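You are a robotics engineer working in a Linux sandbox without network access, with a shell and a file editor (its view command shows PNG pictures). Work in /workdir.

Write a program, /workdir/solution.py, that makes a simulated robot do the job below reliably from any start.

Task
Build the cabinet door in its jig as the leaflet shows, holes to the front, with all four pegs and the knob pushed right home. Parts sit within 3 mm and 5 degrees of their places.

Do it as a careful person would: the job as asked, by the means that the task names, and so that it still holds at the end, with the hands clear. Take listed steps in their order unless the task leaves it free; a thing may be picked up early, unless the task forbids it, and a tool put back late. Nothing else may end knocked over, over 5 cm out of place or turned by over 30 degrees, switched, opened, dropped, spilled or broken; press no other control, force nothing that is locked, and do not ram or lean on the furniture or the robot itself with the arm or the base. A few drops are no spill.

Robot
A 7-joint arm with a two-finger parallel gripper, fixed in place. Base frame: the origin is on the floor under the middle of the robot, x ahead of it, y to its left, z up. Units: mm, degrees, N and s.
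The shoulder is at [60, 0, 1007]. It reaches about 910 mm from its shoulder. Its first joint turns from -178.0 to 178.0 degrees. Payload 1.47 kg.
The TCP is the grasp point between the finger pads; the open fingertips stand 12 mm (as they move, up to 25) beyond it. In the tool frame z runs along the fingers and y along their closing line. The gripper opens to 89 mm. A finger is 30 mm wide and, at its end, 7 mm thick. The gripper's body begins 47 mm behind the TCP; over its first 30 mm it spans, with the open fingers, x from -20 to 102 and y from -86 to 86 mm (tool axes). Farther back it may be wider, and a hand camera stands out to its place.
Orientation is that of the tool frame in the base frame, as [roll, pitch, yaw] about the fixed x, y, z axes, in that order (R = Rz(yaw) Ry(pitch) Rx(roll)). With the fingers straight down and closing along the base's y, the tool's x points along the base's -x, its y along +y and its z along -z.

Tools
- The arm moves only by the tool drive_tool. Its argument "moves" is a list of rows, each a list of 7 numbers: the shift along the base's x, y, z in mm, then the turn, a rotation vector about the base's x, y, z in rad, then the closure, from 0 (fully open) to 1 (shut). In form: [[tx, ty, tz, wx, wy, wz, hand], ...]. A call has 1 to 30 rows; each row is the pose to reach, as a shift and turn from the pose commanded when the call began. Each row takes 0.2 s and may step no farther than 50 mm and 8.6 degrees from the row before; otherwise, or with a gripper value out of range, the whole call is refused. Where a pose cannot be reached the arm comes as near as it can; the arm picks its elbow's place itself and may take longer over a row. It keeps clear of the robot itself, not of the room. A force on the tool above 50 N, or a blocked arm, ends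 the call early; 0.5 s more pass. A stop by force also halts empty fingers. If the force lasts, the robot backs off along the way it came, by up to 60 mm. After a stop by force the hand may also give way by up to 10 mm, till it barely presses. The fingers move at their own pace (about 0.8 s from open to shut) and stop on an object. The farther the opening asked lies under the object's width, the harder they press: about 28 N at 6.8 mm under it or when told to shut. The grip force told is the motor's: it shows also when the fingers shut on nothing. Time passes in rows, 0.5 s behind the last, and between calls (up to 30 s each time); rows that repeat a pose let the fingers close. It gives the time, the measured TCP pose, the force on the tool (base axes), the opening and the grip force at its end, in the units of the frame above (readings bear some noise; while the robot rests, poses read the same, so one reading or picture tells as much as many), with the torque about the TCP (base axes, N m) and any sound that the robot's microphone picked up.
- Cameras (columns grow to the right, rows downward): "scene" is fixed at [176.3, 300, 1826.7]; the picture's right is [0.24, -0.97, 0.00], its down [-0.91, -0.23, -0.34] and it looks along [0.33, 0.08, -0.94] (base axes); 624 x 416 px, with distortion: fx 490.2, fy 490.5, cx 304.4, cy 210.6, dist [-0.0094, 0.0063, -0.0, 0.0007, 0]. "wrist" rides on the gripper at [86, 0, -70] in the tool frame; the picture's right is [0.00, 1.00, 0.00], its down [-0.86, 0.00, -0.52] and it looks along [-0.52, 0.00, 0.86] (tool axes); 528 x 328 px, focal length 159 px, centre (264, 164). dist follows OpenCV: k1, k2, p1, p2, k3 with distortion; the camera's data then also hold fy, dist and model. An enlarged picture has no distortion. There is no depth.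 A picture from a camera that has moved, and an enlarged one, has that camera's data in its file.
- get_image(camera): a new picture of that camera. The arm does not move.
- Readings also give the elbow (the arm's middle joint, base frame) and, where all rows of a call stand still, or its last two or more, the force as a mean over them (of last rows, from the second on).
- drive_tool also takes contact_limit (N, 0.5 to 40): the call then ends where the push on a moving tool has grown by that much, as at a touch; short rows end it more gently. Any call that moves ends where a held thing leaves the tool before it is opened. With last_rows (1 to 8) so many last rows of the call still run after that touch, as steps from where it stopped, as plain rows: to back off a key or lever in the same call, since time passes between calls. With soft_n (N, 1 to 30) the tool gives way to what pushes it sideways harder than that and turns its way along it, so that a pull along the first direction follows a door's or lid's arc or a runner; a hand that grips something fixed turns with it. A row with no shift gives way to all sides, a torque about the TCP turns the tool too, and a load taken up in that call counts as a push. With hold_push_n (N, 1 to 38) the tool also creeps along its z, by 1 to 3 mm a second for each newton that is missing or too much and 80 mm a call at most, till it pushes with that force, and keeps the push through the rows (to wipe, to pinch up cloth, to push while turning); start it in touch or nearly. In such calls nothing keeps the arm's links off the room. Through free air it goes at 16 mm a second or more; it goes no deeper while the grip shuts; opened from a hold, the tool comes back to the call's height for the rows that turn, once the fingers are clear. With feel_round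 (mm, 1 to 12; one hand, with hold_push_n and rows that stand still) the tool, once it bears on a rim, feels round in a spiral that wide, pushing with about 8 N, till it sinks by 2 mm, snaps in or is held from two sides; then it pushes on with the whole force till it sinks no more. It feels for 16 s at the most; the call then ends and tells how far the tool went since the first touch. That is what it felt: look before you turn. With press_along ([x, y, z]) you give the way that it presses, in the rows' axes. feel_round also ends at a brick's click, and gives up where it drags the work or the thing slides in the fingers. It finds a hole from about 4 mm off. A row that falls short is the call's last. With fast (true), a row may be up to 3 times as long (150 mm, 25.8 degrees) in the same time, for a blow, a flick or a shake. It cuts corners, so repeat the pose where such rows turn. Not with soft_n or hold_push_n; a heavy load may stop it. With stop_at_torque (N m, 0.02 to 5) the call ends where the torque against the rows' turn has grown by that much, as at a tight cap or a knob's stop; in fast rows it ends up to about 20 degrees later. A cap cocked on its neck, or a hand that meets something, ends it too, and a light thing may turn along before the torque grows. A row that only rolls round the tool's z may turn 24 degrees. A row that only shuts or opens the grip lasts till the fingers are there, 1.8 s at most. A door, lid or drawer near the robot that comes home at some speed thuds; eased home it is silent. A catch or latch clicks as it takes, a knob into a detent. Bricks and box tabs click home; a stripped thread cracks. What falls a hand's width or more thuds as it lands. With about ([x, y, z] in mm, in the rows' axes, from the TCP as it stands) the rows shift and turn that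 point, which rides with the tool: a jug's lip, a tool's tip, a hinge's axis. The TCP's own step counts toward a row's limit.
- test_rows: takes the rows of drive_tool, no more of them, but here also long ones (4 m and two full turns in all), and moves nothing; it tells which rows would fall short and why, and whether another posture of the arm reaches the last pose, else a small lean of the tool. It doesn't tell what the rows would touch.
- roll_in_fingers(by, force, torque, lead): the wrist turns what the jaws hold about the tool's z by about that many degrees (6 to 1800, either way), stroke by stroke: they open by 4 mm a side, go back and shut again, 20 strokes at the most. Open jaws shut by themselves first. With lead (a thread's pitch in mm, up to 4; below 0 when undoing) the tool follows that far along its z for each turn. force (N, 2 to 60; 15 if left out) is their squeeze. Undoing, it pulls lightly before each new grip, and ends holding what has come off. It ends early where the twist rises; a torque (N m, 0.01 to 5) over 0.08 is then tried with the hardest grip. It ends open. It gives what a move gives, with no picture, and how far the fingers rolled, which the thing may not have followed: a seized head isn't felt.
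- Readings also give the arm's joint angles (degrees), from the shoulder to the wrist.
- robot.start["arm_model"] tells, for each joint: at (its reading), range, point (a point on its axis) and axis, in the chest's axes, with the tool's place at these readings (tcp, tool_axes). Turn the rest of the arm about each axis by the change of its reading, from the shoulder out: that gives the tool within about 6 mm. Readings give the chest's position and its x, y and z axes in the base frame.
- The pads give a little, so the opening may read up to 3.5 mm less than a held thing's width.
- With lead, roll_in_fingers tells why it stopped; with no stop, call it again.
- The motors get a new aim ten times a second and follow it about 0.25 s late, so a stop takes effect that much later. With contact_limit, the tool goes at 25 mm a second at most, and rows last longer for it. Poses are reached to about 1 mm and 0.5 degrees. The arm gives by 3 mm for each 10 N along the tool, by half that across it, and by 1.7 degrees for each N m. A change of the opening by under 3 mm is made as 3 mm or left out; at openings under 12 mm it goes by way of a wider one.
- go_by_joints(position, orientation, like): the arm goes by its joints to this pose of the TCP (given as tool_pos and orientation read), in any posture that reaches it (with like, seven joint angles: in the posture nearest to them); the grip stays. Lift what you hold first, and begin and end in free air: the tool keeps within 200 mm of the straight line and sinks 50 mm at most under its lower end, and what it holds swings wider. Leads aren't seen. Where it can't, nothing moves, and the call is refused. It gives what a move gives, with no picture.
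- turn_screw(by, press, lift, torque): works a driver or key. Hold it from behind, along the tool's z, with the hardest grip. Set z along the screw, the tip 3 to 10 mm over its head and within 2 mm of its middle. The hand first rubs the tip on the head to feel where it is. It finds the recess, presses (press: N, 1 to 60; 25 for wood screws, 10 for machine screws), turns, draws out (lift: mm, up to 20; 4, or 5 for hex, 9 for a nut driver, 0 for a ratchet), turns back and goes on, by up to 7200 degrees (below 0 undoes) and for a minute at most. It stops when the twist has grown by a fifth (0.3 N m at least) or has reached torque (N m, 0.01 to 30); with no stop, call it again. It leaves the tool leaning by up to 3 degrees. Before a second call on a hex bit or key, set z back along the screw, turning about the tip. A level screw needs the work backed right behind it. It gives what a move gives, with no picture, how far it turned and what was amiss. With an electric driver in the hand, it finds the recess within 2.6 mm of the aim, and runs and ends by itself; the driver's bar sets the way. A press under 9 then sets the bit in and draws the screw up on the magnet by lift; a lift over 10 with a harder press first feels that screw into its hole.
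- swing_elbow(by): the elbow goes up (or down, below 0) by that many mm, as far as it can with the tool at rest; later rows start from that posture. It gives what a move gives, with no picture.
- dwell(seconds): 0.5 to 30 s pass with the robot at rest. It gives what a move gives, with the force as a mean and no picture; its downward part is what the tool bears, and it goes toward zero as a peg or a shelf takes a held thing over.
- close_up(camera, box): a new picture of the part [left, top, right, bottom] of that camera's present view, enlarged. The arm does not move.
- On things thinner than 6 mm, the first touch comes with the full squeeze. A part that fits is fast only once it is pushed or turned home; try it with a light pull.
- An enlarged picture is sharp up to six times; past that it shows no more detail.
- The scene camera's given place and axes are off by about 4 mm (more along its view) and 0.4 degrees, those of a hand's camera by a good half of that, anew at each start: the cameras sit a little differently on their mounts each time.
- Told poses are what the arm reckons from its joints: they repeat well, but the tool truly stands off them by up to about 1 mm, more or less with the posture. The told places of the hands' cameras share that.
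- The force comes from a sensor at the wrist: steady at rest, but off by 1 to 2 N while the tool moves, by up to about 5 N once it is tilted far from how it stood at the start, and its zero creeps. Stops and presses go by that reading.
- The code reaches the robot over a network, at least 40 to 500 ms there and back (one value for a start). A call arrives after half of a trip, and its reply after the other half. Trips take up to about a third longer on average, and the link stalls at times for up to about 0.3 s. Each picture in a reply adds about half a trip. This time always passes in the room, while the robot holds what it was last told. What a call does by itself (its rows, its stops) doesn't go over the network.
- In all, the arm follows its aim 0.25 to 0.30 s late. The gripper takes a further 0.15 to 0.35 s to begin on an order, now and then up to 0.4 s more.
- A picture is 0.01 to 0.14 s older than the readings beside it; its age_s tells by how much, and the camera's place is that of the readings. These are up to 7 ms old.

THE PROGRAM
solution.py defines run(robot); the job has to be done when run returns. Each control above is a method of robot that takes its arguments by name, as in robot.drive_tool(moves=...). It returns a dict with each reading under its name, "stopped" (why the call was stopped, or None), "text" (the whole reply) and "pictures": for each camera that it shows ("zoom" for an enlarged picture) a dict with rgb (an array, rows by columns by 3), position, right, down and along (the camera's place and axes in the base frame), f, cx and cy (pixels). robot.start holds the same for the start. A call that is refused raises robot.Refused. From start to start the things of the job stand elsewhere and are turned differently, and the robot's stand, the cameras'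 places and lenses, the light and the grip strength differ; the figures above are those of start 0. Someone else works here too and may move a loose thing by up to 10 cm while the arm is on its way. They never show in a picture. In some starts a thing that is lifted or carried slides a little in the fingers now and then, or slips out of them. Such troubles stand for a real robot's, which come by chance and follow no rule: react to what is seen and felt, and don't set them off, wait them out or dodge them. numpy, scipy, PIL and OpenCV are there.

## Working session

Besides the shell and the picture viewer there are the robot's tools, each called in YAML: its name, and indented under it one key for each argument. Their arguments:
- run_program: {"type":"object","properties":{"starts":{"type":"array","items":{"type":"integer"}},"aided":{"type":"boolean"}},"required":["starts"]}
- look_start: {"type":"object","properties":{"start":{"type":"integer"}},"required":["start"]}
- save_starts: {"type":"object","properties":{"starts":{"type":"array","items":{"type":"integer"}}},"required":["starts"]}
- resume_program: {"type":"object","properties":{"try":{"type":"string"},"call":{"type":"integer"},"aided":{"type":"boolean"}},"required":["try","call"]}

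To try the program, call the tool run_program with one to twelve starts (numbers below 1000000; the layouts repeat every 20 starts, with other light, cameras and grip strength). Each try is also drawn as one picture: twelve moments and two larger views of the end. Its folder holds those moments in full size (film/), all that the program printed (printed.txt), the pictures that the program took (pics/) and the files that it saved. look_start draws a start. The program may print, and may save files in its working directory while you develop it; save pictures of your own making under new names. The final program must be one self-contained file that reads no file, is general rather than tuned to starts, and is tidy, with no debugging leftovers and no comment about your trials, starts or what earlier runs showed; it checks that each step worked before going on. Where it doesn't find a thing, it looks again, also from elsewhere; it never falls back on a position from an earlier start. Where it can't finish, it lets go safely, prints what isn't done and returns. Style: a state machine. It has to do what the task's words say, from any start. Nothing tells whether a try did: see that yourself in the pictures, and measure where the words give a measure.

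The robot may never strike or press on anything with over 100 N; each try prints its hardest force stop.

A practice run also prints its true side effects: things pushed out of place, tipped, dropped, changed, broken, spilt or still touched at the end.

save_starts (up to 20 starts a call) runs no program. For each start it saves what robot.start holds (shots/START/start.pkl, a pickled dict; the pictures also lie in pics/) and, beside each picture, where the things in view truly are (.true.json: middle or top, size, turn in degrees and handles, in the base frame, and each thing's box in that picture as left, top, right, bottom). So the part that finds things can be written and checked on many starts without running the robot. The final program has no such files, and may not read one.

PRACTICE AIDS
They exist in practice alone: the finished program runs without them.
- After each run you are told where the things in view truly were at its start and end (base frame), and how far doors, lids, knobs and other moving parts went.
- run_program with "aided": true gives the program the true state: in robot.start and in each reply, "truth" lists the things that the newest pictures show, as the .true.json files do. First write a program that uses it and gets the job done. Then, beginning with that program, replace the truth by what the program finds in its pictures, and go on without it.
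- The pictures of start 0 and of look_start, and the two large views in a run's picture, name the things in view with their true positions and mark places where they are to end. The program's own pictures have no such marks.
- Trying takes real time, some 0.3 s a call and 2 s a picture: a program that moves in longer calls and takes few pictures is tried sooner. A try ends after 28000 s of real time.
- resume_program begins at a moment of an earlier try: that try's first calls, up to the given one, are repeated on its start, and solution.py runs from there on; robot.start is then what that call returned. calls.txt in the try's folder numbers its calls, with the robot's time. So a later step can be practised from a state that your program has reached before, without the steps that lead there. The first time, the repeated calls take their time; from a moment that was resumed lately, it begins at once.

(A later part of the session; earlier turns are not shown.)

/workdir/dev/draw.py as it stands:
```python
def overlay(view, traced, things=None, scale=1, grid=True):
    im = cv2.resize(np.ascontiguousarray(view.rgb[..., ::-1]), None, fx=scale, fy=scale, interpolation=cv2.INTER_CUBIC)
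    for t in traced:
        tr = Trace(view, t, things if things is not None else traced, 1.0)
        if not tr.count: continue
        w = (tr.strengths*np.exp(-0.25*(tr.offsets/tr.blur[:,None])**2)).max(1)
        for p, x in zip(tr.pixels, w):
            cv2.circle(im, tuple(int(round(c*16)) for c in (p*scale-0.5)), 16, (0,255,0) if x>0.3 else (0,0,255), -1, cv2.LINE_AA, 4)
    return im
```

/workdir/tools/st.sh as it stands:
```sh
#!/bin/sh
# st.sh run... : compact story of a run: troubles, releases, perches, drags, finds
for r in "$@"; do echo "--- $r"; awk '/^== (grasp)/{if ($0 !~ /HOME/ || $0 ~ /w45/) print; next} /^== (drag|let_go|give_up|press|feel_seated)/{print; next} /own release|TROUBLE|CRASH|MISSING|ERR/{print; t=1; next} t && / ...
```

```bash
cd /workdir && ls && wc -l src/* && cat mk.sh && ls runs 2>/dev/null | tail -12
```

```text
data
dev
mk.sh
pics
runs
shots
solution.py
src
start0
tools
v
    83 src/10_geom.py
   151 src/20_solids.py
    81 src/25_kit.py
   215 src/30_fit.py
   165 src/32_spot.py
    44 src/35_hand.py
   144 src/37_leaflet.py
    97 src/40_kin.py
   249 src/50_arm.py
   181 src/60_bench.py
   350 src/65_plan.py
   464 src/70_build.py
  2224 total
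#!/bin/sh
# ./mk.sh dev [extra files] -> traced build; ./mk.sh -> final build
cd /workdir
if [ "$1" = dev ]; then shift; cat src/*.py dev/draw.py dev/trace.py "$@" > solution.py; else cat src/*.py > solution.py; fi
python3 -m py_compile solution.py && rm -rf __pycache__
038_start313
038_start314
038_start315
039_start316
039_start317
039_start318
039_start319
039_start321
039_start322
039_start323
039_start325
039_start330
```

```bash
cd /workdir && cat src/70_build.py
```

```text
# ---------------------------------------------------------------------------
# The job, as a state machine: each state returns the next one
# ---------------------------------------------------------------------------

# The hand's poses on the jig for measuring it; and for looking over the bench, with the x of each picture's middle.
CLOSE_STATIONS = [shift(120, -50, 170) @ downward(180, -25), shift(0, -20, 150) @ downward(180),
                  shift(-60, 0, 170) @ downward(-90)]
FRONT_STATION = shift(0, -140, 200) @ downward(0, 25)
TOURS = [[(shift(40, -120, 310) @ downward(180, -25), (60, -230, 350)),
          (shift(0, 20, 320) @ downward(180), (-150, 150)),
          (shift(-120, -230, 255) @ downward(-50, 20), (-230, 60)),
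          (shift(300, -230, 255) @ downward(50, 20), (0, 320))],
         [(shift(-330, -60, 280) @ downward(90), (-330, -100)),
          (shift(-100, 60, 320) @ downward(-120), (-200, 100)),
          (shift(200, 40, 320) @ downward(150), (100, 400)),
          (shift(60, -150, 290) @ downward(90), (-60, 200)),
          (shift(440, -130, 270) @ downward(120), (250, 500))]]


class Builder:
    ROUNDS = 20     # how often one step may be taken up anew
    SEARCHES = 5    # how often the bench is searched for one step
    # For each look at a fitted part: how proud a peg may then stand, and the force of the press that else follows.
    CHECKS = [(0.7, 22), (1.3, 32), (2.0, 32), (2.5, 0)]
    # Where a part is tried in its opening: how far along the jig and how far across it.
    TRIES = [(0, 0), (0, -1.4), (0, 1.4), (1.5, 0), (-1.5, 0), (3, 0), (-3, 0)]
    SWINGS = [0, 0, 3, -3, 6, -6]   # how a panel may hang askew unseen, for each attempt

    def __init__(self, robot):
        self.arm = Arm(robot)
        self.eyes = Eyes(robot, self.arm)
        self.steps = leaflet()
        self.bench = self.step = self.planner = self.plan = None
        self.rounds = self.searches = 0
        self.checks = []    # those that are left for a part that has been let go in its berth

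    def run(self):
        state = self.find_jig
        while state:
            try:
                state = state()
            except Trouble as trouble:
                print(f'{state.__name__}: {trouble}')
                self.rounds += 1
                remedy = self.trace_slip if isinstance(trouble, Slip) else self.recover
                state = remedy if self.rounds < self.ROUNDS else self.give_up

    # -- Finding things --

    def find_jig(self):
        """Look for the jig where the scene camera looks, then beside that."""
        scene, self.bench = self.eyes.whole['scene'].pose, None
        bearing = heading(scene[:3, 3] + scene[:3, 2] * (BENCH_TOP - scene[2, 3]) / scene[2, 2])
        aside = (0, -40, 40, -80, 80)[self.rounds % 5]
        area = patch(turn(Z, bearing + aside - 90) @ shift(0, 560, BENCH_TOP), span(1100), span(700))
        unknown = Thing(area.shape, shift(z=270) @ area.pose)
        self.arm.travel(area.pose @ shift(0, -20, 330) @ downward(180, -20), [unknown])
        view = self.eyes.look('wrist', apply(area.pose, box_corners(span(1100), span(700), [0])))
        view.learn_grey()
        if not (jig := find_level([view], JIG, area, [])):
            raise Trouble('the jig was not found')
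        jig.pose = shift(*jig.place[:2], BENCH_TOP) @ turn(Z, heading(jig.pose[:3, 0]))
        self.bench = Bench(jig, self.steps)
        return self.calibrate

    def calibrate(self):
        """Measure the jig, and with it how the wrist camera sits."""
        jig, views = self.bench.jig, []
        for station in CLOSE_STATIONS:
            self.stand_at(station)
            views += [self.look_over('wrist', span(170, x), [-40, 45], [0, 80]) for x in (-85, 85)]
        doubts = {jig: doubt([3, 3, 0], [0, 0, 0.6]), views[0].mount: doubt([2, 2, 3], 0.3)}
        if measure(views, [jig], [], doubts, 10).support < 0.4:
            raise Trouble('the jig could not be measured')
        self.bench = Bench(jig, self.steps)
        return self.choose

    def look_around(self):
        """Look over the bench from several sides, and from others if that was in vain."""
        bench, views = self.bench, []
        for station, middles in TOURS[self.searches % len(TOURS)]:
            self.stand_at(shift(self.searches // 2 * 70) @ station)
            self.arm.set_gap(FULL_GAP)
            here = [self.look_over('wrist', span(360, x), [-215, 100]) for x in middles]
            if not views and not self.searches:
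                here[0].learn_grey()
            mount = copy.copy(here[0].mount)    # the arm errs a little, in each posture in its own way
            for view in here:
                view.mount = mount
            views += here
        self.searches += 1
        if not bench.find_fixtures(views):
            raise Trouble('the racks were not found')
        above = [self.look_over('scene', span(360, x), [-215, 100]) for x in (-170, 150)]
        above[0].learn_grey()
        measure(above, bench.things(), bench.things(), {above[0].mount: doubt([3, 3, 6], 0.35)}, 22)
        bench.take_stock(views + above, self.plan and self.plan.part)
        return self.choose

    # -- One step of the leaflet --

    def choose(self):
        step = next((step for step in self.steps if not step.part), None)
        if not step:
            return self.inspect
        if step is not self.step:
            self.step, self.rounds, self.searches = step, 0, 0
        self.rounds += 1
        self.planner, self.plan = Planner(self.arm, self.bench, step), None
        if self.rounds >= self.ROUNDS:
            return self.give_up
        if self.bench.stock(step.kind):
            return self.approach
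        return self.look_around if self.searches < self.SEARCHES else self.give_up

    def approach(self):
        """Hover before a part and make sure of where it lies, which may change the plan."""
        self.plan, measured = self.planner.plan(), []
        while True:
            part = self.plan.part
            if self.arm.gap > self.plan.gap + 3:
                self.arm.narrow(self.plan.gap, self.bench.obstacles())
            self.go(self.plan.hover)
            if measured.count(part) == 2:
                break
            if not self.bench.confirm([self.eyes.look('wrist', part.corners, 12)], part):
                return self.look_around
            measured.append(part)
            self.plan = self.planner.plan()
            distance, angle = apart(self.arm.aim, self.plan.hover)
            if self.plan.part is part and distance < 25 and angle < 16:
                break
        return self.grasp if self.plan.gap else self.drag

    def drag(self):
        """Slide a part to where the fingers have room to take it."""
        arm, plan = self.arm, self.plan
        arm.set_gap(0)
        arm.drive(plan.hover)
        arm.drive(shift(z=10) @ plan.pick, limit=6)
        if not arm.drive(shift(z=-20) @ plan.pick, pace=2, limit=4):
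            arm.drive(shift(z=-5) @ arm.aim)
            arm.drive(shift(*(plan.berth.pose() - plan.start)[:3, 3]) @ arm.aim, pace=5, limit=20)
            plan.part.pose = plan.berth.pose()
        arm.drive(shift(z=10) @ arm.aim @ shift(z=-30))
        return self.look_around if plan.part.shape in HOLLOWS else self.choose

    def grasp(self):
        arm, plan = self.arm, self.plan
        arm.set_gap(plan.gap)
        arm.drive(plan.hover)
        touched = not arm.drive(plan.pick, limit=8)
        if touched and apart(arm.aim, plan.pick)[0] > 4:
            raise Trouble('the fingers met something')
        if not touched and hand_at(shift(z=-3) @ plan.pick, plan.gap).clearance(self.bench.obstacles(plan.part), 0) < 0:
            touched = not arm.drive(shift(z=-6) @ plan.pick, pace=1, limit=4)   # feel for what the part lies on
            if not touched:
                arm.drive(plan.pick)
        if touched:
            arm.drive(shift(z=0.7 + fingertip(plan.grip.width) - fingertip(plan.gap)) @ arm.aim)
        arm.set_gap(0)
        arm.held, arm.in_hand = plan.part, inv(arm.aim) @ plan.start
        if plan.grip.skew:
            arm.drive(self.planner.room_to_tip(plan), limit=15)
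        if not (-3.8 < arm.gap - plan.grip.width < 2.5 and arm.drive(shift(z=35) @ arm.aim, limit=38)):
            arm.held = None
            raise Trouble(f'the {self.step.name} does not come up in the fingers as it should')
        return self.carry

    def carry(self):
        """Bring the part before its berth, and see how it has kept its place in the fingers."""
        porch = self.plan.berth.porch
        for stop in self.planner.stops(porch):
            with contextlib.suppress(NoWay):
                self.go(stop)
        self.go(porch @ inv(self.arm.in_hand))
        self.sight_held()
        return self.fit

    def fit(self):
        """Line the part up and put it in; if it does not go in, draw it back and measure it anew."""
        arm, berth = self.arm, self.plan.berth
        plug = berth.final and self.step.kind.plug
        for attempt in range(5 if plug else 6 if arm.held.shape is PANEL else 2):
            self.align()
            if self.push(attempt) if plug else self.lower(attempt):
                return self.release
            back = berth.mouth + STAND_OFF + 10 - berth.proud(arm.held)
            arm.drive(shift(*(-back * berth.inward)) @ arm.aim, limit=25)
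            if not plug:
                arm.drive(shift(*(berth.nominal[:3, :3] @ berth.lead)) @ arm.aim, limit=6)
            arm.rest()
            self.sight_held()
        raise Trouble(f'the {self.step.name} does not go in')

    def release(self):
        arm, part, berth = self.arm, self.plan.part, self.plan.berth
        gap = self.planner.opening(part, berth.pose(max(berth.proud(part), 0) + 3), arm.grip)
        arm.held, part.pose, self.checks = None, berth.pose(), self.CHECKS * berth.final
        arm.set_gap(gap or arm.gap + 8)
        arm.drive(arm.aim @ shift(z=-HOVER), 15)
        if berth.final:
            return self.check
        self.bench.let_settle(part)
        return self.look_around if self.planner.failed else self.choose

    def check(self):
        """See that the part is right home, and press it if it is not."""
        part, berth = self.plan.part, self.plan.berth
        tolerance, force = self.checks[0]
        there = self.sight_seated() or self.feel_seated()
        silent = part.shape is KNOB and force and not self.arm.snapped
        self.step.done = there and berth.proud(part) < {PEG: tolerance, PANEL: 4}.get(part.shape, 2.2) and not silent
        if there and force and not self.step.done:
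            del self.checks[0]
            self.press(force)
            return self.check
        self.checks = []
        if there and not (self.step.done or self.step.kind.plug):
            raise Trouble(f'the {self.step.name} does not go right home')
        self.bench.loose.remove(part)
        if not there:
            raise Trouble(f'the {self.step.name} is not in its place')
        self.step.part, part.pose = part, self.bench.jig.pose @ self.step.seat
        return self.choose

    # -- The ends --

    def inspect(self):
        """Draw the hand away, and see that the door stands true in its jig."""
        jig, door = self.bench.jig, joined(self.bench.door, self.bench.jig.pose)
        self.stand_at(FRONT_STATION)
        views = [self.look_over('wrist', span(170, x), [-40, 10], [0, 240]) for x in (-85, 85)]
        doubts = {door: doubt(0.7, [0.7, 0.1, 0.1], shift(z=50)), views[0].mount: doubt(0.7, 0.2)}
        share = measure(views, [door, jig], [door, jig], doubts, 10).share
        off = np.abs(door.corners - apply(jig.pose, door.shape.corners)).max()
        left = [f'the {step.name} is not right home' for step in self.steps if not step.done]
        left += ['the door does not stand true in its jig'] * bool(share < SEEN or off > 3)
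        print('Not done: ' + '; '.join(left) if left else 'The door is built.')

    def trace_slip(self):
        """Find out where a part is that has left the fingers: in its berth, or else somewhere on the bench."""
        berth = self.plan.berth
        self.back_off()
        self.checks = self.CHECKS * bool(berth.final and berth.holds(self.plan.part) and self.feel_seated())
        return self.check if self.checks else self.look_around

    def recover(self):
        """Get clear after a trouble, and go on from what is then seen."""
        arm, plan = self.arm, self.plan
        if not self.step:
            return self.find_jig
        if plan:
            plan.grip.cost += 5
        self.back_off()
        if self.checks:
            return self.check
        if arm.held and (plan := self.planner.plan_anew(plan.berth)):
            self.plan, arm.in_hand = plan, inv(plan.grip.pose)
            return self.carry
        self.let_go()
        return self.look_around

    def give_up(self):
        print('Not done:', ', '.join(step.name for step in self.steps if not step.done) or 'the last look at the door')
        for means in (self.back_off, self.let_go, lambda: self.stand_at(TOURS[0][0][0])) if self.step else ():
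            with contextlib.suppress(Trouble):
                means()

    # -- Means --

    def go(self, pose):
        self.arm.travel(pose, self.bench.obstacles(but=self.arm.held))

    def stand_at(self, station):
        """Go to a pose on the jig, or as near to it as the arm reaches with ease and the things leave room."""
        pose = self.bench.jig.pose @ station
        for _ in range(12):
            if hand_at(pose, FULL_GAP).clearance(self.bench.obstacles(), 20) < 20:
                pose = shift(z=20) @ pose
            elif not any(strain < 45 for strain, _ in self.arm.kinematics.postures(pose)):
                pose = shift(*(25 * np.sign(450 - np.linalg.norm(pose[:2, 3])) * unit(pose[:2, 3]))) @ pose
            else:
                break
        self.go(pose)

    def look_over(self, camera, x, y, z=(0,)):
        return self.eyes.look(camera, apply(self.bench.jig.pose, box_corners(x, y, z)))

    def back_off(self):
        """Draw the hand back from what it touches, with what it holds."""
        arm = self.arm
        if not arm.held and arm.closure == 1:
            arm.set_gap(arm.gap + 13)
        if arm.clearance(arm.aim, self.bench.obstacles(but=arm.held), arm.ROOM) < arm.ROOM:
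            way = arm.aim[:3, 2]
            if arm.held:
                berth = self.plan.berth
                way = berth.inward if berth.holds(arm.held, 2 * STAND_OFF) else -Z
            with contextlib.suppress(Trouble):
                arm.drive(shift(*(-50 * way)) @ arm.aim, limit=25)

    def let_go(self):
        """Lower what is in the hand onto a free place of the bench, however it sits in the fingers."""
        arm, bench, part = self.arm, self.bench, self.arm.held
        if not part:
            return
        for _, berth in self.planner.spare_places(part, turned_like(inv(bench.jig.pose) @ part.pose))[:8]:
            with contextlib.suppress(Trouble):
                self.go(berth.pose(50) @ inv(arm.in_hand))
                break
        with contextlib.suppress(Trouble):
            arm.drive(shift(z=BENCH_TOP - 20 - part.corners[:, 2].min()) @ arm.aim, limit=5)
        arm.held = None
        bench.let_settle(part)
        self.back_off()

    def sight(self, part, sure, unsure, strays, more_views=()):
        """Measure a part together with the host of its berth; return the share of its edges that was found.

        It is sought where it should be, with little and with much doubt, then from stray (trust, pose, doubt)."""
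        bench, berth, expected = self.bench, self.plan.berth, part.pose
        depths = apply(inv(berth.host.pose), part.corners) @ berth.way
        views = [self.eyes.look('scene', part.corners, 35), self.eyes.look('wrist', part.corners, 20), *more_views]
        if np.ptp(depths) > 100:
            views.append(self.eyes.look('wrist', part.corners[depths > depths.max() - 10], 30))
        scene, things = views[0], [thing for thing in bench.things(but=part)
                                   if thing not in bench.door and thing.shape is not berth.host.shape] + [berth.host]

        def attempt(trust, pose, spread, reach):
            part.pose, berth.host.pose, scene.mount = pose, berth.nominal, copy.copy(self.eyes.mounts['scene'])
            doubts = {part: spread, berth.host: doubt([0.9, 0.5, 0.6], [0.6, 0.05, 0.1], shift(z=60)),
                      scene.mount: doubt(1.2, 0.1, inv(scene.pose) @ pose)}
            share = measure(views, [part, berth.host], [part, *things], doubts, reach).share
            return trust * share, share, part.pose, berth.host.pose

        far = 10 + part.shape.radius / 15
        results = [attempt(1.05 + 1.6 / part.shape.radius, expected, sure, 5), attempt(1, expected, unsure, far)]
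        if strays and (max(map(first, results)) < 0.68 or part.shape is PANEL):
            swarm = Swarm(views, part.shape, things)
            results += [attempt(*stray, far / 2) for stray in strays(swarm)]
            results = [(odds * (0.3 + swarm.colour(pose[None], swarm.inner)[0, 0]), share, pose, host)
                       for odds, share, pose, host in results]
        _, share, part.pose, berth.host.pose = max(results, key=first)
        return share

    def sight_held(self, slid=True):
        """Measure the part in the hand, which may have `slid` or swung in the fingers; tell how far it did."""
        arm, part = self.arm, self.arm.held
        expected, pads = part.pose, inv(arm.in_hand) @ shift(z=15)

        def strays(swarm):
            steps = 14 * CHANCE.normal(size=(2, 3000, 3))
            sunk = [expected @ pads @ shift(*(-far * arm.pose[2, :3] * (X + Z))) for far in (7, 17, 27, 37)]
            swung = sunk[0] @ nudges(steps[0] * (X + Z), steps[1] * Y) @ inv(pads)
            plumb = doubt(0.5 + 3.5 * np.abs(expected[2, :3]), [0.3, 1, 0.3], shift(*pads[:3, 3]))
            return ([(1.03, pose @ inv(pads), plumb) for pose in sunk]
                    + [(0.9, pose, unsure / 2) for pose in swarm.climb(swung, False, arm.pose[:3, 1])[:4]])

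        sure = doubt(0.35, 0.25, pads)
        unsure = doubt([4, 0.5, 4], [0.3, 3, 0.3], pads) if slid else sure
        share = self.sight(part, sure, unsure, strays if slid and not self.step.kind.plug else None)
        if share < (0.22 if part.shape is KNOB else 0.33):
            part.pose = expected
            raise Trouble(f'the {self.step.name} is not seen in the fingers')
        arm.in_hand = inv(arm.pose) @ part.pose
        return np.abs(part.corners - apply(expected, part.shape.corners)).max()

    def sight_seated(self):
        """Measure the part that has been put into its berth; tell whether it is there."""
        part, berth = self.plan.part, self.plan.berth
        along, mouth = np.abs(berth.way), shift(*(part.shape.high * berth.way / 2))
        unsure = doubt(0.5 + 4 * along, min(3, 50 / part.shape.radius) * (1.1 - along), mouth)
        views = []
        if self.step.kind.plug:     # from straight ahead, a plug that sags looks like one that stands proud
            views.append(self.eyes.look('wrist', part.corners, 20))
            with contextlib.suppress(Trouble):
                self.arm.drive(shift(*-70 * np.sign(berth.seat[0, 3]) * berth.nominal[:3, 0]) @ self.arm.aim, limit=6)
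        outs = [(0.82, berth.pose(out), unsure / 2) for out in (0, 6, 12, 18)]
        share = self.sight(part, doubt(0.4 + 1.5 * along, 0.3), unsure, lambda _: outs, views)
        if part.shape is PANEL and 4 <= berth.proud(part) < 12:     # the edges of its bevelled top look alike
            return self.feel_seated()
        return share > (0.48 if part.shape is PEG else 0.3)

    def align(self):
        """Line the part up before its opening. A panel is seen edge-on, which tells little in front of other wood."""
        arm, berth = self.arm, self.plan.berth
        for _ in range(3):
            left = arm.aim
            if berth.final and self.planner.placing_cost(arm.held, arm.grip, berth) == np.inf:
                raise Trouble(f'the {self.step.name} has slid too far in the fingers')
            arrived = arm.drive(berth.pose(berth.mouth + STAND_OFF) @ inv(arm.in_hand), limit=6)
            if not arrived:
                arm.drive(left, limit=15)
            arm.rest()
            if self.sight_held(arm.held.shape is not PANEL) < 1.2 and arrived:
                break

    def lower(self, attempt):
        """Lower the part into its berth, trying a little to each side where it meets a rim; tell whether it is in."""
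        arm, part, berth = self.arm, self.plan.part, self.plan.berth
        short = min(self.planner.shortfall(part, arm.grip, berth), (0.7 if berth.early else 0.25) * berth.mouth)
        swing = shift(z=part.shape.high[2]) @ turn(Y, self.SWINGS[attempt]) @ shift(z=-part.shape.high[2])
        seated = berth.pose(short or (-3 if berth.mouth else -0.5)) @ swing @ inv(arm.in_hand)
        for x, y in self.TRIES:
            goal = shift(*(berth.nominal[:3, :2] @ [x, y])) @ seated
            arm.drive(shift(z=(arm.aim - goal)[2, 3]) @ goal, limit=6)
            arm.drive(goal, pace=1.5, limit=5)
            if berth.proud(part) < short + (5 if berth.mouth else 9):
                return True
            arm.drive(shift(z=4) @ arm.aim)
            arm.rest()
        return berth.proud(part) < short + berth.mouth / 4

    def push(self, attempt):
        """Push the plug in the hand into its hole; tell whether it went in."""
        arm, part, berth = self.arm, self.plan.part, self.plan.berth
        aside = shift(*(berth.nominal[:3, [0, 2]] @ self.TRIES[attempt]))
        arm.drive(aside @ berth.pose(berth.mouth + STAND_OFF) @ inv(arm.in_hand), limit=6)
        idle = arm.force
        arm.drive(aside @ berth.pose(-3) @ inv(arm.in_hand), limit=6)
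        if berth.proud(part) + berth.give > berth.mouth - 6:
            arm.shove(berth.inward, 10 + 2 * attempt, berth.proud(part) + berth.give, idle)
        if berth.proud(part) + 0.8 * berth.give > berth.mouth - 4:
            return False
        arm.shove(berth.inward, 19, berth.proud(part) + berth.give + 3, idle)
        return True

    @contextlib.contextmanager
    def fingertips(self, out):
        """Set the shut fingers `out` mm before the head of the part in the berth, and take them away afterward."""
        arm, berth, kind = self.arm, self.plan.berth, self.step.kind
        heads = yawed([kind.head.pose], 1 if kind.plug else 4)
        head = min(heads, key=lambda head: self.planner.strain(berth.pose(out) @ head @ shift(z=-HOVER / 2)))
        tip = apply(head, [-15 * kind.plug, 0, fingertip(0)])
        aside = apply(self.plan.part.pose, tip) - apply(berth.pose(), tip)
        before = shift(*aside) @ berth.pose(out) @ head
        arm.narrow(0, self.bench.obstacles())
        self.go(before @ shift(z=-HOVER / 2))
        arm.drive(before, limit=6)
        yield
        arm.drive(before, 5)
        arm.drive(before @ shift(z=-HOVER / 2), 15)
        arm.set_gap(30)

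    def feel_seated(self):
        """Feel for the part in its berth; tell whether it is there."""
        arm, part, berth = self.arm, self.plan.part, self.plan.berth
        part.pose = berth.pose()
        with self.fingertips(22):
            start = arm.pose
            touched = not arm.drive(shift(*(31 * berth.inward)) @ arm.aim, pace=2, limit=3.5)
            part.pose = berth.pose(23 + berth.give / 5 - (arm.pose - start)[:3, 3] @ berth.inward)
        return touched

    def press(self, force):
        """Press the part in the berth home."""
        berth = self.plan.berth
        with self.fingertips(8):
            self.arm.shove(berth.inward, force, berth.proud(self.plan.part) + berth.give + 15, self.arm.force)


def run(robot):
    Builder(robot).run()
```

```bash
cd /workdir && cat src/50_arm.py && cat dev/fault.py
```

```text
# ---------------------------------------------------------------------------
# Moving and looking
# ---------------------------------------------------------------------------

class Trouble(Exception):
    """A step did not work."""


class Slip(Trouble):
    """What the fingers held has left them."""


class NoWay(Trouble):
    """The hand can't get to a pose."""


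class Limbs:
    """The arm in a posture, as a string of balls."""

    RADIUS = 62.0

    def __init__(self, kinematics, joints):
        self.tool, points, axes = kinematics.forward(joints)
        forearm = points[4] - np.array([[300, 0], [170, 0], [70, 55], [0, 55]]) @ axes[4:6]
        knees = [points[1], points[3], *forearm, apply(self.tool, [0, 0, -270])]
        self.allowed = kinematics.allows(joints, points)
        self.centres = np.vstack([np.linspace(a, b, 4, endpoint=False) for a, b in zip(knees[1:], knees)])

    def clearance(self, things, enough):
        return min(thing.shape.distance(apply(inv(thing.pose), self.centres), enough + self.RADIUS)
                   for thing in things) - self.RADIUS


class Arm:
    """The robot's moves. `aim` is the pose commanded, `pose` the pose measured."""

    ROOM = 14.0         # the clearance kept on long ways
    STIFFNESS = 2.0     # N a mm, about
    CLUTTER = patch(shift(z=BENCH_TOP + 45), span(4000), span(4000))       # what may lie about unknown
    # Postures on the way: how much of the first joint's and of the others' turns is done, and how far it is raised.
    DETOURS = [None, (0.5, 0.5, 12), (0, 1, 0), (1, 0, 0), (0, 0.5, 20), (1, 0.5, 20)]

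    def __init__(self, robot):
        self.robot, self.kinematics = robot, Kinematics(robot.start)
        self.held = None        # the thing in the fingers
        self.in_hand = None     # its pose in tool axes
        self.snapped = False    # a snap has been heard
        self._note(robot.start)
        self.aim, self.closure = self.pose, 0.0
        self.readings = 1       # on how many readings the aim rests

    @property
    def grip(self):
        return Grip(inv(self.in_hand), self.gap)

    def call(self, control, **arguments):
        try:
            return getattr(self.robot, control)(**arguments)
        except self.robot.Refused as refusal:
            raise Trouble(f'{control} was refused: {refusal}') from None

    def _note(self, reply):
        self.pose = shift(*reply['tool_pos'])
        self.pose[:3, :3] = Rotation.from_euler('xyz', reply['orientation'], degrees=True).as_matrix()
        self.joints, self.force = np.array(reply['joint angles']), np.array(reply['ft_force'])
        self.gap = reply['finger_gap']
        if self.held:
            self.held.pose = self.pose @ self.in_hand

    def _arrive(self, reply, goal):
        """Take in a move's reply; tell whether the move ran to its end."""
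        self._note(reply)
        self.snapped |= 'snap' in reply['text']
        touched = 'as much as was asked' in (reply['stopped'] or '')
        if self.held and (self.gap < 2 or 'left the tool' in reply['text']):
            self.aim, self.readings, self.held = self.pose, 0, None
            raise Slip('the part has left the fingers')
        if touched:
            way = six_of(inv(self.aim) @ goal)
            share = six_of(inv(self.aim) @ self.pose)[:3] @ way[:3] / max(way[:3] @ way[:3], 1.0)
            self.aim, self.readings = self.aim @ nudge(share * way), 0
        elif reply['stopped'] or 'out of reach' in reply['text']:
            self.aim, self.readings = self.pose, 0
            raise Trouble(reply['stopped']) if reply['stopped'] else NoWay('a pose is out of reach')
        else:
            self.aim = goal
        return not touched

    def rest(self):
        """Take the aim, which shifts when the hand gives way to a touch, from how the tool stands in free air."""
        self.readings = min(self.readings + 1, 6)
        self.aim = self.aim @ nudge(six_of(inv(self.aim) @ self.pose) / self.readings)

    def follow(self, poses, limit=None):
        """Go through poses, one a row; False if a touch of `limit` N ended the move."""
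        options = {'contact_limit': float(limit)} if limit else {}
        for some in np.array_split(poses, 1 + len(poses) // 25):
            rows = [[*(pose - self.aim)[:3, 3].tolist(), *np.radians(six_of(pose @ inv(self.aim))[3:]).tolist(),
                     self.closure] for pose in some]
            if not self._arrive(self.call('drive_tool', moves=rows, **options), some[-1]):
                return False
        return True

    def drive(self, goal, pace=25.0, limit=None):
        """Go straight to a pose at `pace` mm a row."""
        distance, angle = apart(self.aim, goal)
        shares = np.linspace(0, 1, 2 + int(max(distance / pace, angle / 6)))[1:]
        return self.follow([self.aim @ nudge(share * six_of(inv(self.aim) @ goal)) for share in shares], limit)

    def shove(self, way, force, far, idle):
        """Push on by up to `far` mm till a force is felt, keeping to the line while the arm bends; then ease off.

        `idle` is the force read in free air. Tells whether the force was reached."""
        start, attitude, pushed = self.pose[:3, 3], turned_like(self.aim), False
        for _ in range(int(far / 2 + force)):
            gone, felt = self.pose[:3, 3] - start, self.force - idle
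            pushed = -felt @ way >= force
            if pushed or gone @ way > far:
                break
            aside = np.cross(way, np.cross(0.8 * (felt / self.STIFFNESS - gone), way)).clip(-1.5, 1.5)
            ahead = np.clip((force + felt @ way) / self.STIFFNESS, 1.5, 3)
            self.drive(shift(*(aside + ahead * way)) @ self.aim)
        self.drive(shift(*self.pose[:3, 3]) @ attitude, 5)
        return pushed

    def swing(self, first, last, straight):
        """Go from one stop (pose, joints) to the next, so that the joints come to stand as it says."""
        misses = [six_of(inv(self.kinematics.forward(joints)[0]) @ pose) for pose, joints in (first, last)]
        way = np.hstack([list(self.kinematics.way(first[1], last[1], 40, straight)), np.linspace(*misses, 40)])

        def poses(way):
            return [self.kinematics.forward(point[:7])[0] @ nudge(point[7:]) for point in way]

        rows = np.cumsum([0] + [max(np.divide(apart(a, b), [40, 7])) for a, b in itertools.pairwise(poses(way))])
        even = np.linspace(0, rows[-1], 2 + int(rows[-1]))[1:]
        self.follow(poses(np.transpose([np.interp(even, rows, column) for column in way.T])))

    def set_gap(self, gap):
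        closure = float(np.clip(1 - gap / FULL_GAP, 0, 1))
        if closure != self.closure:
            self.closure = closure
            self.drive(self.aim)

    def narrow(self, gap, things):
        """Narrow the empty fingers, once they are clear of what may stand between them."""
        def clear(pose):
            return hand_at(pose, gap).clearance(things, 8) >= 8

        if not clear(self.aim):
            self.drive(next(filter(clear, map(first, self._exits(self.aim, self.joints, things))), self.aim))
        self.set_gap(gap)

    def clearance(self, pose, things, enough):
        """The clearance of the hand and of what it holds at a pose, up to `enough`."""
        enough = hand_at(pose, self.gap).clearance(things, enough)
        return Thing(self.held.shape, pose @ self.in_hand).clearance(things, enough) if self.held else enough

    def _roomy(self, pose, things):
        """Whether the hand is well clear at a pose, and what it holds would be clear after sliding down."""
        return (self.clearance(pose, [self.CLUTTER, *things], self.ROOM) >= self.ROOM
                and not (self.held and self.clearance(shift(z=-25) @ pose, things, 0) < 0))

    def _exits(self, pose, joints, things):
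        """The roomy stops (pose, joints) at a pose, straight above it, and above it toward the robot."""
        stops, least = [(pose, joints)], self.clearance(pose, things, 0.5) - 0.5
        for way in (Z, Z - 0.6 * unit(pose[:3, 3] * [1, 1, 0])):
            raised = joints
            for rise in (25, 50, 85, 125, 170, 220, 280):
                above = shift(*(rise * way)) @ pose
                raised = self.kinematics.solve(above, raised, relax=False)
                if raised is None or self.clearance(above, things, 0) < least:
                    break
                stops.append((above, raised))
            else:
                break
        return [stop for stop in stops if self._roomy(stop[0], things)]

    def _swings_freely(self, first, last, straight, things):
        count = 3 + int(np.abs((last - first) * [3, 3, 2, 2, 1.5, 1.5, 1]).max() / 6)
        path = (Limbs(self.kinematics, joints) for joints in self.kinematics.way(first, last, count, straight))
        return all((limbs.allowed or not straight) and self._roomy(limbs.tool, things)
                   and limbs.clearance(things, self.ROOM) > self.ROOM - 0.1 for limbs in path)

    def _route(self, goal, things):
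        """A free way to a pose: its stops (over its start, perhaps a detour, over its end), and if it is straight.

        What is held goes straight if it can, so as to stay over the bench."""
        ups = self._exits(self.aim, self.joints, things)
        postures = sorted(self.kinematics.postures(goal),
                          key=lambda entry: entry[0] + np.abs(entry[1] - self.joints).max() / (30 if self.held else 70))
        for _, posture in postures:
            downs = self._exits(goal, posture, things)
            pairs = sorted(itertools.product(ups, downs), key=lambda pair: pair[0][0][2, 3] + pair[1][0][2, 3])
            manners = [(None, True)] * bool(self.held) + [(detour, False) for detour in self.DETOURS]
            for (detour, straight), (up, down) in itertools.product(manners, pairs):
                stops = [up, down]
                if detour:
                    slewed, bent, raised = detour
                    between = up[1] + np.r_[slewed, [bent] * 6] * (down[1] - up[1]) - raised * np.eye(7)[1]
                    stops.insert(1, (self.kinematics.forward(between)[0], between))
                if all(self._swings_freely(a[1], b[1], straight, things) for a, b in zip(stops, stops[1:])):
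                    return stops, straight
        raise NoWay('there is no free way' if postures else 'a pose is out of reach')

    def travel(self, goal, things):
        """Go to a pose through free air: up, across and down, as low as things allow."""
        self.rest()
        stops, straight = self._route(goal, things)
        if apart(self.aim, stops[0][0])[0] > 1:
            self.drive(stops[0][0])
        for first, last in zip(stops, stops[1:]):
            self.swing(first, last, straight)
        planned, present = (self.kinematics.forward(joints)[1][3] for joints in (stops[-1][1], self.joints))
        if np.linalg.norm(planned - present) > 50 and present[2] < planned[2]:
            with contextlib.suppress(NoWay):
                self._arrive(self.call('swing_elbow', by=float(planned[2] - present[2] + 10)), self.aim)
        self.rest()
        if apart(self.aim, goal)[0] > 2:
            self.drive(goal, 15)
            self.rest()


class Eyes:
    def __init__(self, robot, arm):
        self.arm = arm
        self.mounts = {'wrist': Mount(sees_arm=False), 'scene': Mount(sees_arm=True)}
        self.whole = {name: View(robot.start['pictures'][name], mount) for name, mount in self.mounts.items()}
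        self.on_hand = inv(arm.pose) @ self.whole['wrist'].told
        self.calm = arm.pose    # where the arm is known to have come to rest

    def look(self, camera, points, border=8.0):
        """An enlarged picture of these points and `border` mm round them."""
        arm, whole = self.arm, self.whole[camera]
        if self.calm is not arm.pose:       # a picture is a little old, and might show the end of the last move
            time.sleep(0.3)
            self.calm = arm.pose
        if camera == 'wrist':
            whole.told = arm.pose @ self.on_hand
        pixels, depth = whole.project(np.asarray(points, float))
        room = border * whole.focal[0] / np.maximum(depth[:, None], 50)
        low = (pixels - room).min(axis=0).clip(0, whole.size)
        high = (pixels + room).max(axis=0).clip(0, whole.size)
        half = whole.size / 2 * np.clip(((high - low) / whole.size).max(), 1 / 6, 0.99)
        middle = np.clip((low + high) / 2, half, whole.size - half)
        frame_box = np.r_[middle - half, middle + half].round().astype(int).tolist()
        picture = arm.call('close_up', camera=camera, box=frame_box)['pictures']['zoom']
        return View(picture, self.mounts[camera], hand_at(arm.pose, arm.gap))


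# ======================= dev: own releases on the way, to test the recovery =======================
_F = {'rng': None, 'rows': None, 'todo': None}
def _frng(arm):
    if _F['rng'] is None:
        _F['rng'] = np.random.default_rng(int(np.asarray(arm.robot.start['pictures']['scene']['rgb']).sum()) % 100000 + FAULT_SEED)
    return _F['rng']
FAULT_SEED = 0
def FAULT_STEPS(rng):
    return {int(rng.choice([0, 6])), int(rng.choice([1, 2, 3])), int(rng.choice([4, 5])), int(rng.choice([7, 8, 9, 10, 11, 11]))}
_carry = Builder.carry
@functools.wraps(_carry)
def carry(self):
    arm = self.arm; rng = _frng(arm)
    if _F['todo'] is None: _F['todo'] = FAULT_STEPS(rng)
    k = self.steps.index(self.step)
    if k in _F['todo']:
        _F['todo'].remove(k)
        rows = []
        real = (arm.aim, arm.joints, arm.pose)
        def follow(poses, limit=None):
            rows.extend(poses); arm.aim = poses[-1]; return True
        def nocall(*a, **k): raise StopIteration
        arm.follow, arm.call = follow, nocall
        try: self.go(self.plan.berth.porch @ inv(arm.in_hand))
        except StopIteration: pass
        finally: del arm.follow, arm.call
        arm.aim = real[0]
        n = int(rng.integers(1, len(rows) + 1))
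        arm.follow(rows[:n])
        log('** own release of', self.step.name, 'at', apply(inv(_J()), arm.held.place).round(), n, len(rows))
        arm.held = None
        arm.set_gap(arm.gap + 8); arm.set_gap(0)
        raise Slip('own release')
    return _carry(self)
Builder.carry = carry
```

```bash
cd /workdir && sh tools/st.sh 039_start316 039_start321 | cut -c1-200 | head -120
```

```text
--- 039_start316
 found PANEL 0.42 [260. 25. 69. -0. 0. -0.] ERR [-1.2 1.8 1.5]
 found HINGE_STILE 0.75 [4. -103. 23. 0. -0. -3.] err [-0.7 1.1 0.6]
 found KNOB_STILE 0.66 [-20. -186. 23. -0. -0. -1.] err [-0.2 0.2 0.6]
 found PEG 0.62 [226. -142. 26. -1. -90. -1.] err [0.4 1.6 0.1]
 found PEG 0.58 [194. -144. 26. 1. -0. 177.] err [-0. 1.9 0.1]
 found PEG 0.57 [271. -140. 26. 2. 0. -176.] err [0.1 2.1 0.2]
 found PEG 0.56 [321. -140. 26. 125. 0. 129.] err [-0.4 1.7 0.4]
 found KNOB 0.41 [423. -143. 12. -162. 30. -25.] err [-0.7 1.5 0.5]
 M002 confirm True 73/ 70 HINGE_STILE at [2.3 -102.9 23.1] d [-1.4 -0. 0.5] [-0.2 0.2 0.] ERR [-2. 1.1 1.1]
 TRUE hinge stile [4.3 -104. 23.] y-3 t90
** own release of hinge stile at [-0. -50. 110.] 4 4
 TRUE hinge stile [2.3 -58. 22.] y1 t90
 kept PANEL 0.42 [260. 25. 69. -0. 0. -0.] ERR [-1.2 1.8 1.5]
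 found END_RAIL 0.33 [-245. -140. 90. -0. 0. 0.] err [-0.7 -0.2 0.6]
 found HINGE_STILE 0.65 [1. -57. 23. 0. -0. 1.] err [-0.9 1.1 0.7]
 M004 confirm True 71/ 66 HINGE_STILE at [-0.5 -57.2 23.2] d [-1.9 -0.2 0.5] [-0.1 0.1 0.1] ERR [-2.8 0.9 1.2]
== grasp hinge stile cpu 59 grip w19 c44 gap 35 [-0. -0. -1.] perch
 TRUE hinge stile [2.3 -58. 23.] y1 t90
** own release of middle rail at [-104. -56. 164.] 6 9
 TRUE middle rail [-103.7 -57.7 83.] y1 t91
 M016 stock 9  MISSING ['MIDDLE_RAIL']
 kept PANEL 0.42 [260. 25. 69. -0. 0. -0.] ERR [-1.2 1.8 1.5]
 found KNOB 0.39 [423. -143. 11. 60. -31. 155.] err [-0.7 1.4 0.4]
 M017 stock 9  MISSING ['MIDDLE_RAIL']
 kept PANEL 0.42 [260. 25. 69. -0. 0. -0.] ERR [-1.2 1.8 1.5]
 M018 stock 9  MISSING ['MIDDLE_RAIL']
 kept PANEL 0.42 [260. 25. 69. -0. 0. -0.] ERR [-1.2 1.8 1.5]
 found KNOB 0.37 [423. -143. 11. 60. -33. 155.] err [-0.7 1.6 0.5]
 M019 stock 9  MISSING ['MIDDLE_RAIL']
 kept PANEL 0.42 [260. 25. 69. -0. 0. -0.] ERR [-1.2 1.8 1.5]
 M020 stock 9  MISSING ['MIDDLE_RAIL']
 kept PANEL 0.42 [260. 25. 69. -0. 0. -0.] ERR [-1.2 1.8 1.5]
 found KNOB 0.38 [423. -143. 11. 39. -31. 160.] err [-0.4 1.7 0.3]
== give_up middle rail cpu 184 
== let_go middle rail cpu 184 
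--- 039_start321
** own release of hinge stile at [-0. -49. 110.] 4 5
 TRUE hinge stile [0.1 -90.2 9.] y-2 t180
 found END_RAIL 0.38 [-245. -140. 89. -0. 0. 0.] err [-0.1 0.1 0.3]
 found HINGE_STILE 0.61 [0. -91. 9. 90. -2. -2.] err [0.4 -0.7 0.5]
== grasp hinge stile cpu 70 grip w45 c29 gap 61 [-0. -0. -1.] perch
 found MIDDLE_RAIL 0.51 [-246. -60. 89. -0. -0. 0.] err [-1. 0. 0.3]
** own release of left panel at [1. -51. 260.] 10 12
 TRUE door panel [4.3 -50.6 64.] y-2 t89
== feel_seated left panel cpu 93 
 found PANEL 0.52 [7. -51. 63. -0. -0. -2.] err [0.2 0.5 0.1]
** own release of upper right peg at [153. -94. 188.] 7 8
 TRUE square peg [43.2 -148.9 4.] y-157 t90
 found PEG 0.56 [43. -149. 4. -1. 1. 151.] err [-0. -0.2 0.1]
== grasp upper right peg cpu 142 grip w8 c24 gap 24 [-0. -0.01 -1.] perch
 found KNOB 0.47 [495. -157. 20. 72. 64. 64.] err ?
== grasp knob cpu 165 grip w28 c15 gap 44 [-0.24 0.92 -0.3] perch
```

```bash
cd /workdir && ls runs/039_start316 | head -40; cat runs/039_start321/printed.txt; grep -n -i -B12 -A6 "refused" runs/039_start321/log.txt | cut -c1-200 | head -60; grep -n -i "refus" runs/039_start321/calls.txt | cut -c1-300
```

```text
calls.txt
film
film.png
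log.txt
m001.jpg
m002.jpg
m003.jpg
m004.jpg
m005.jpg
m006.jpg
m007.jpg
m008.jpg
m009.jpg
m010.jpg
m011.jpg
m012.jpg
m013.jpg
m014.jpg
m015.jpg
m016.jpg
m017.jpg
m018.jpg
m019.jpg
m020.jpg
pics
printed.txt
rec0.pkl
rec1.pkl
solution.py
carry: own release
carry: drive_tool was refused: row 10 steps farther than a row can; nothing moved
carry: own release
carry: own release
The door is built.
```

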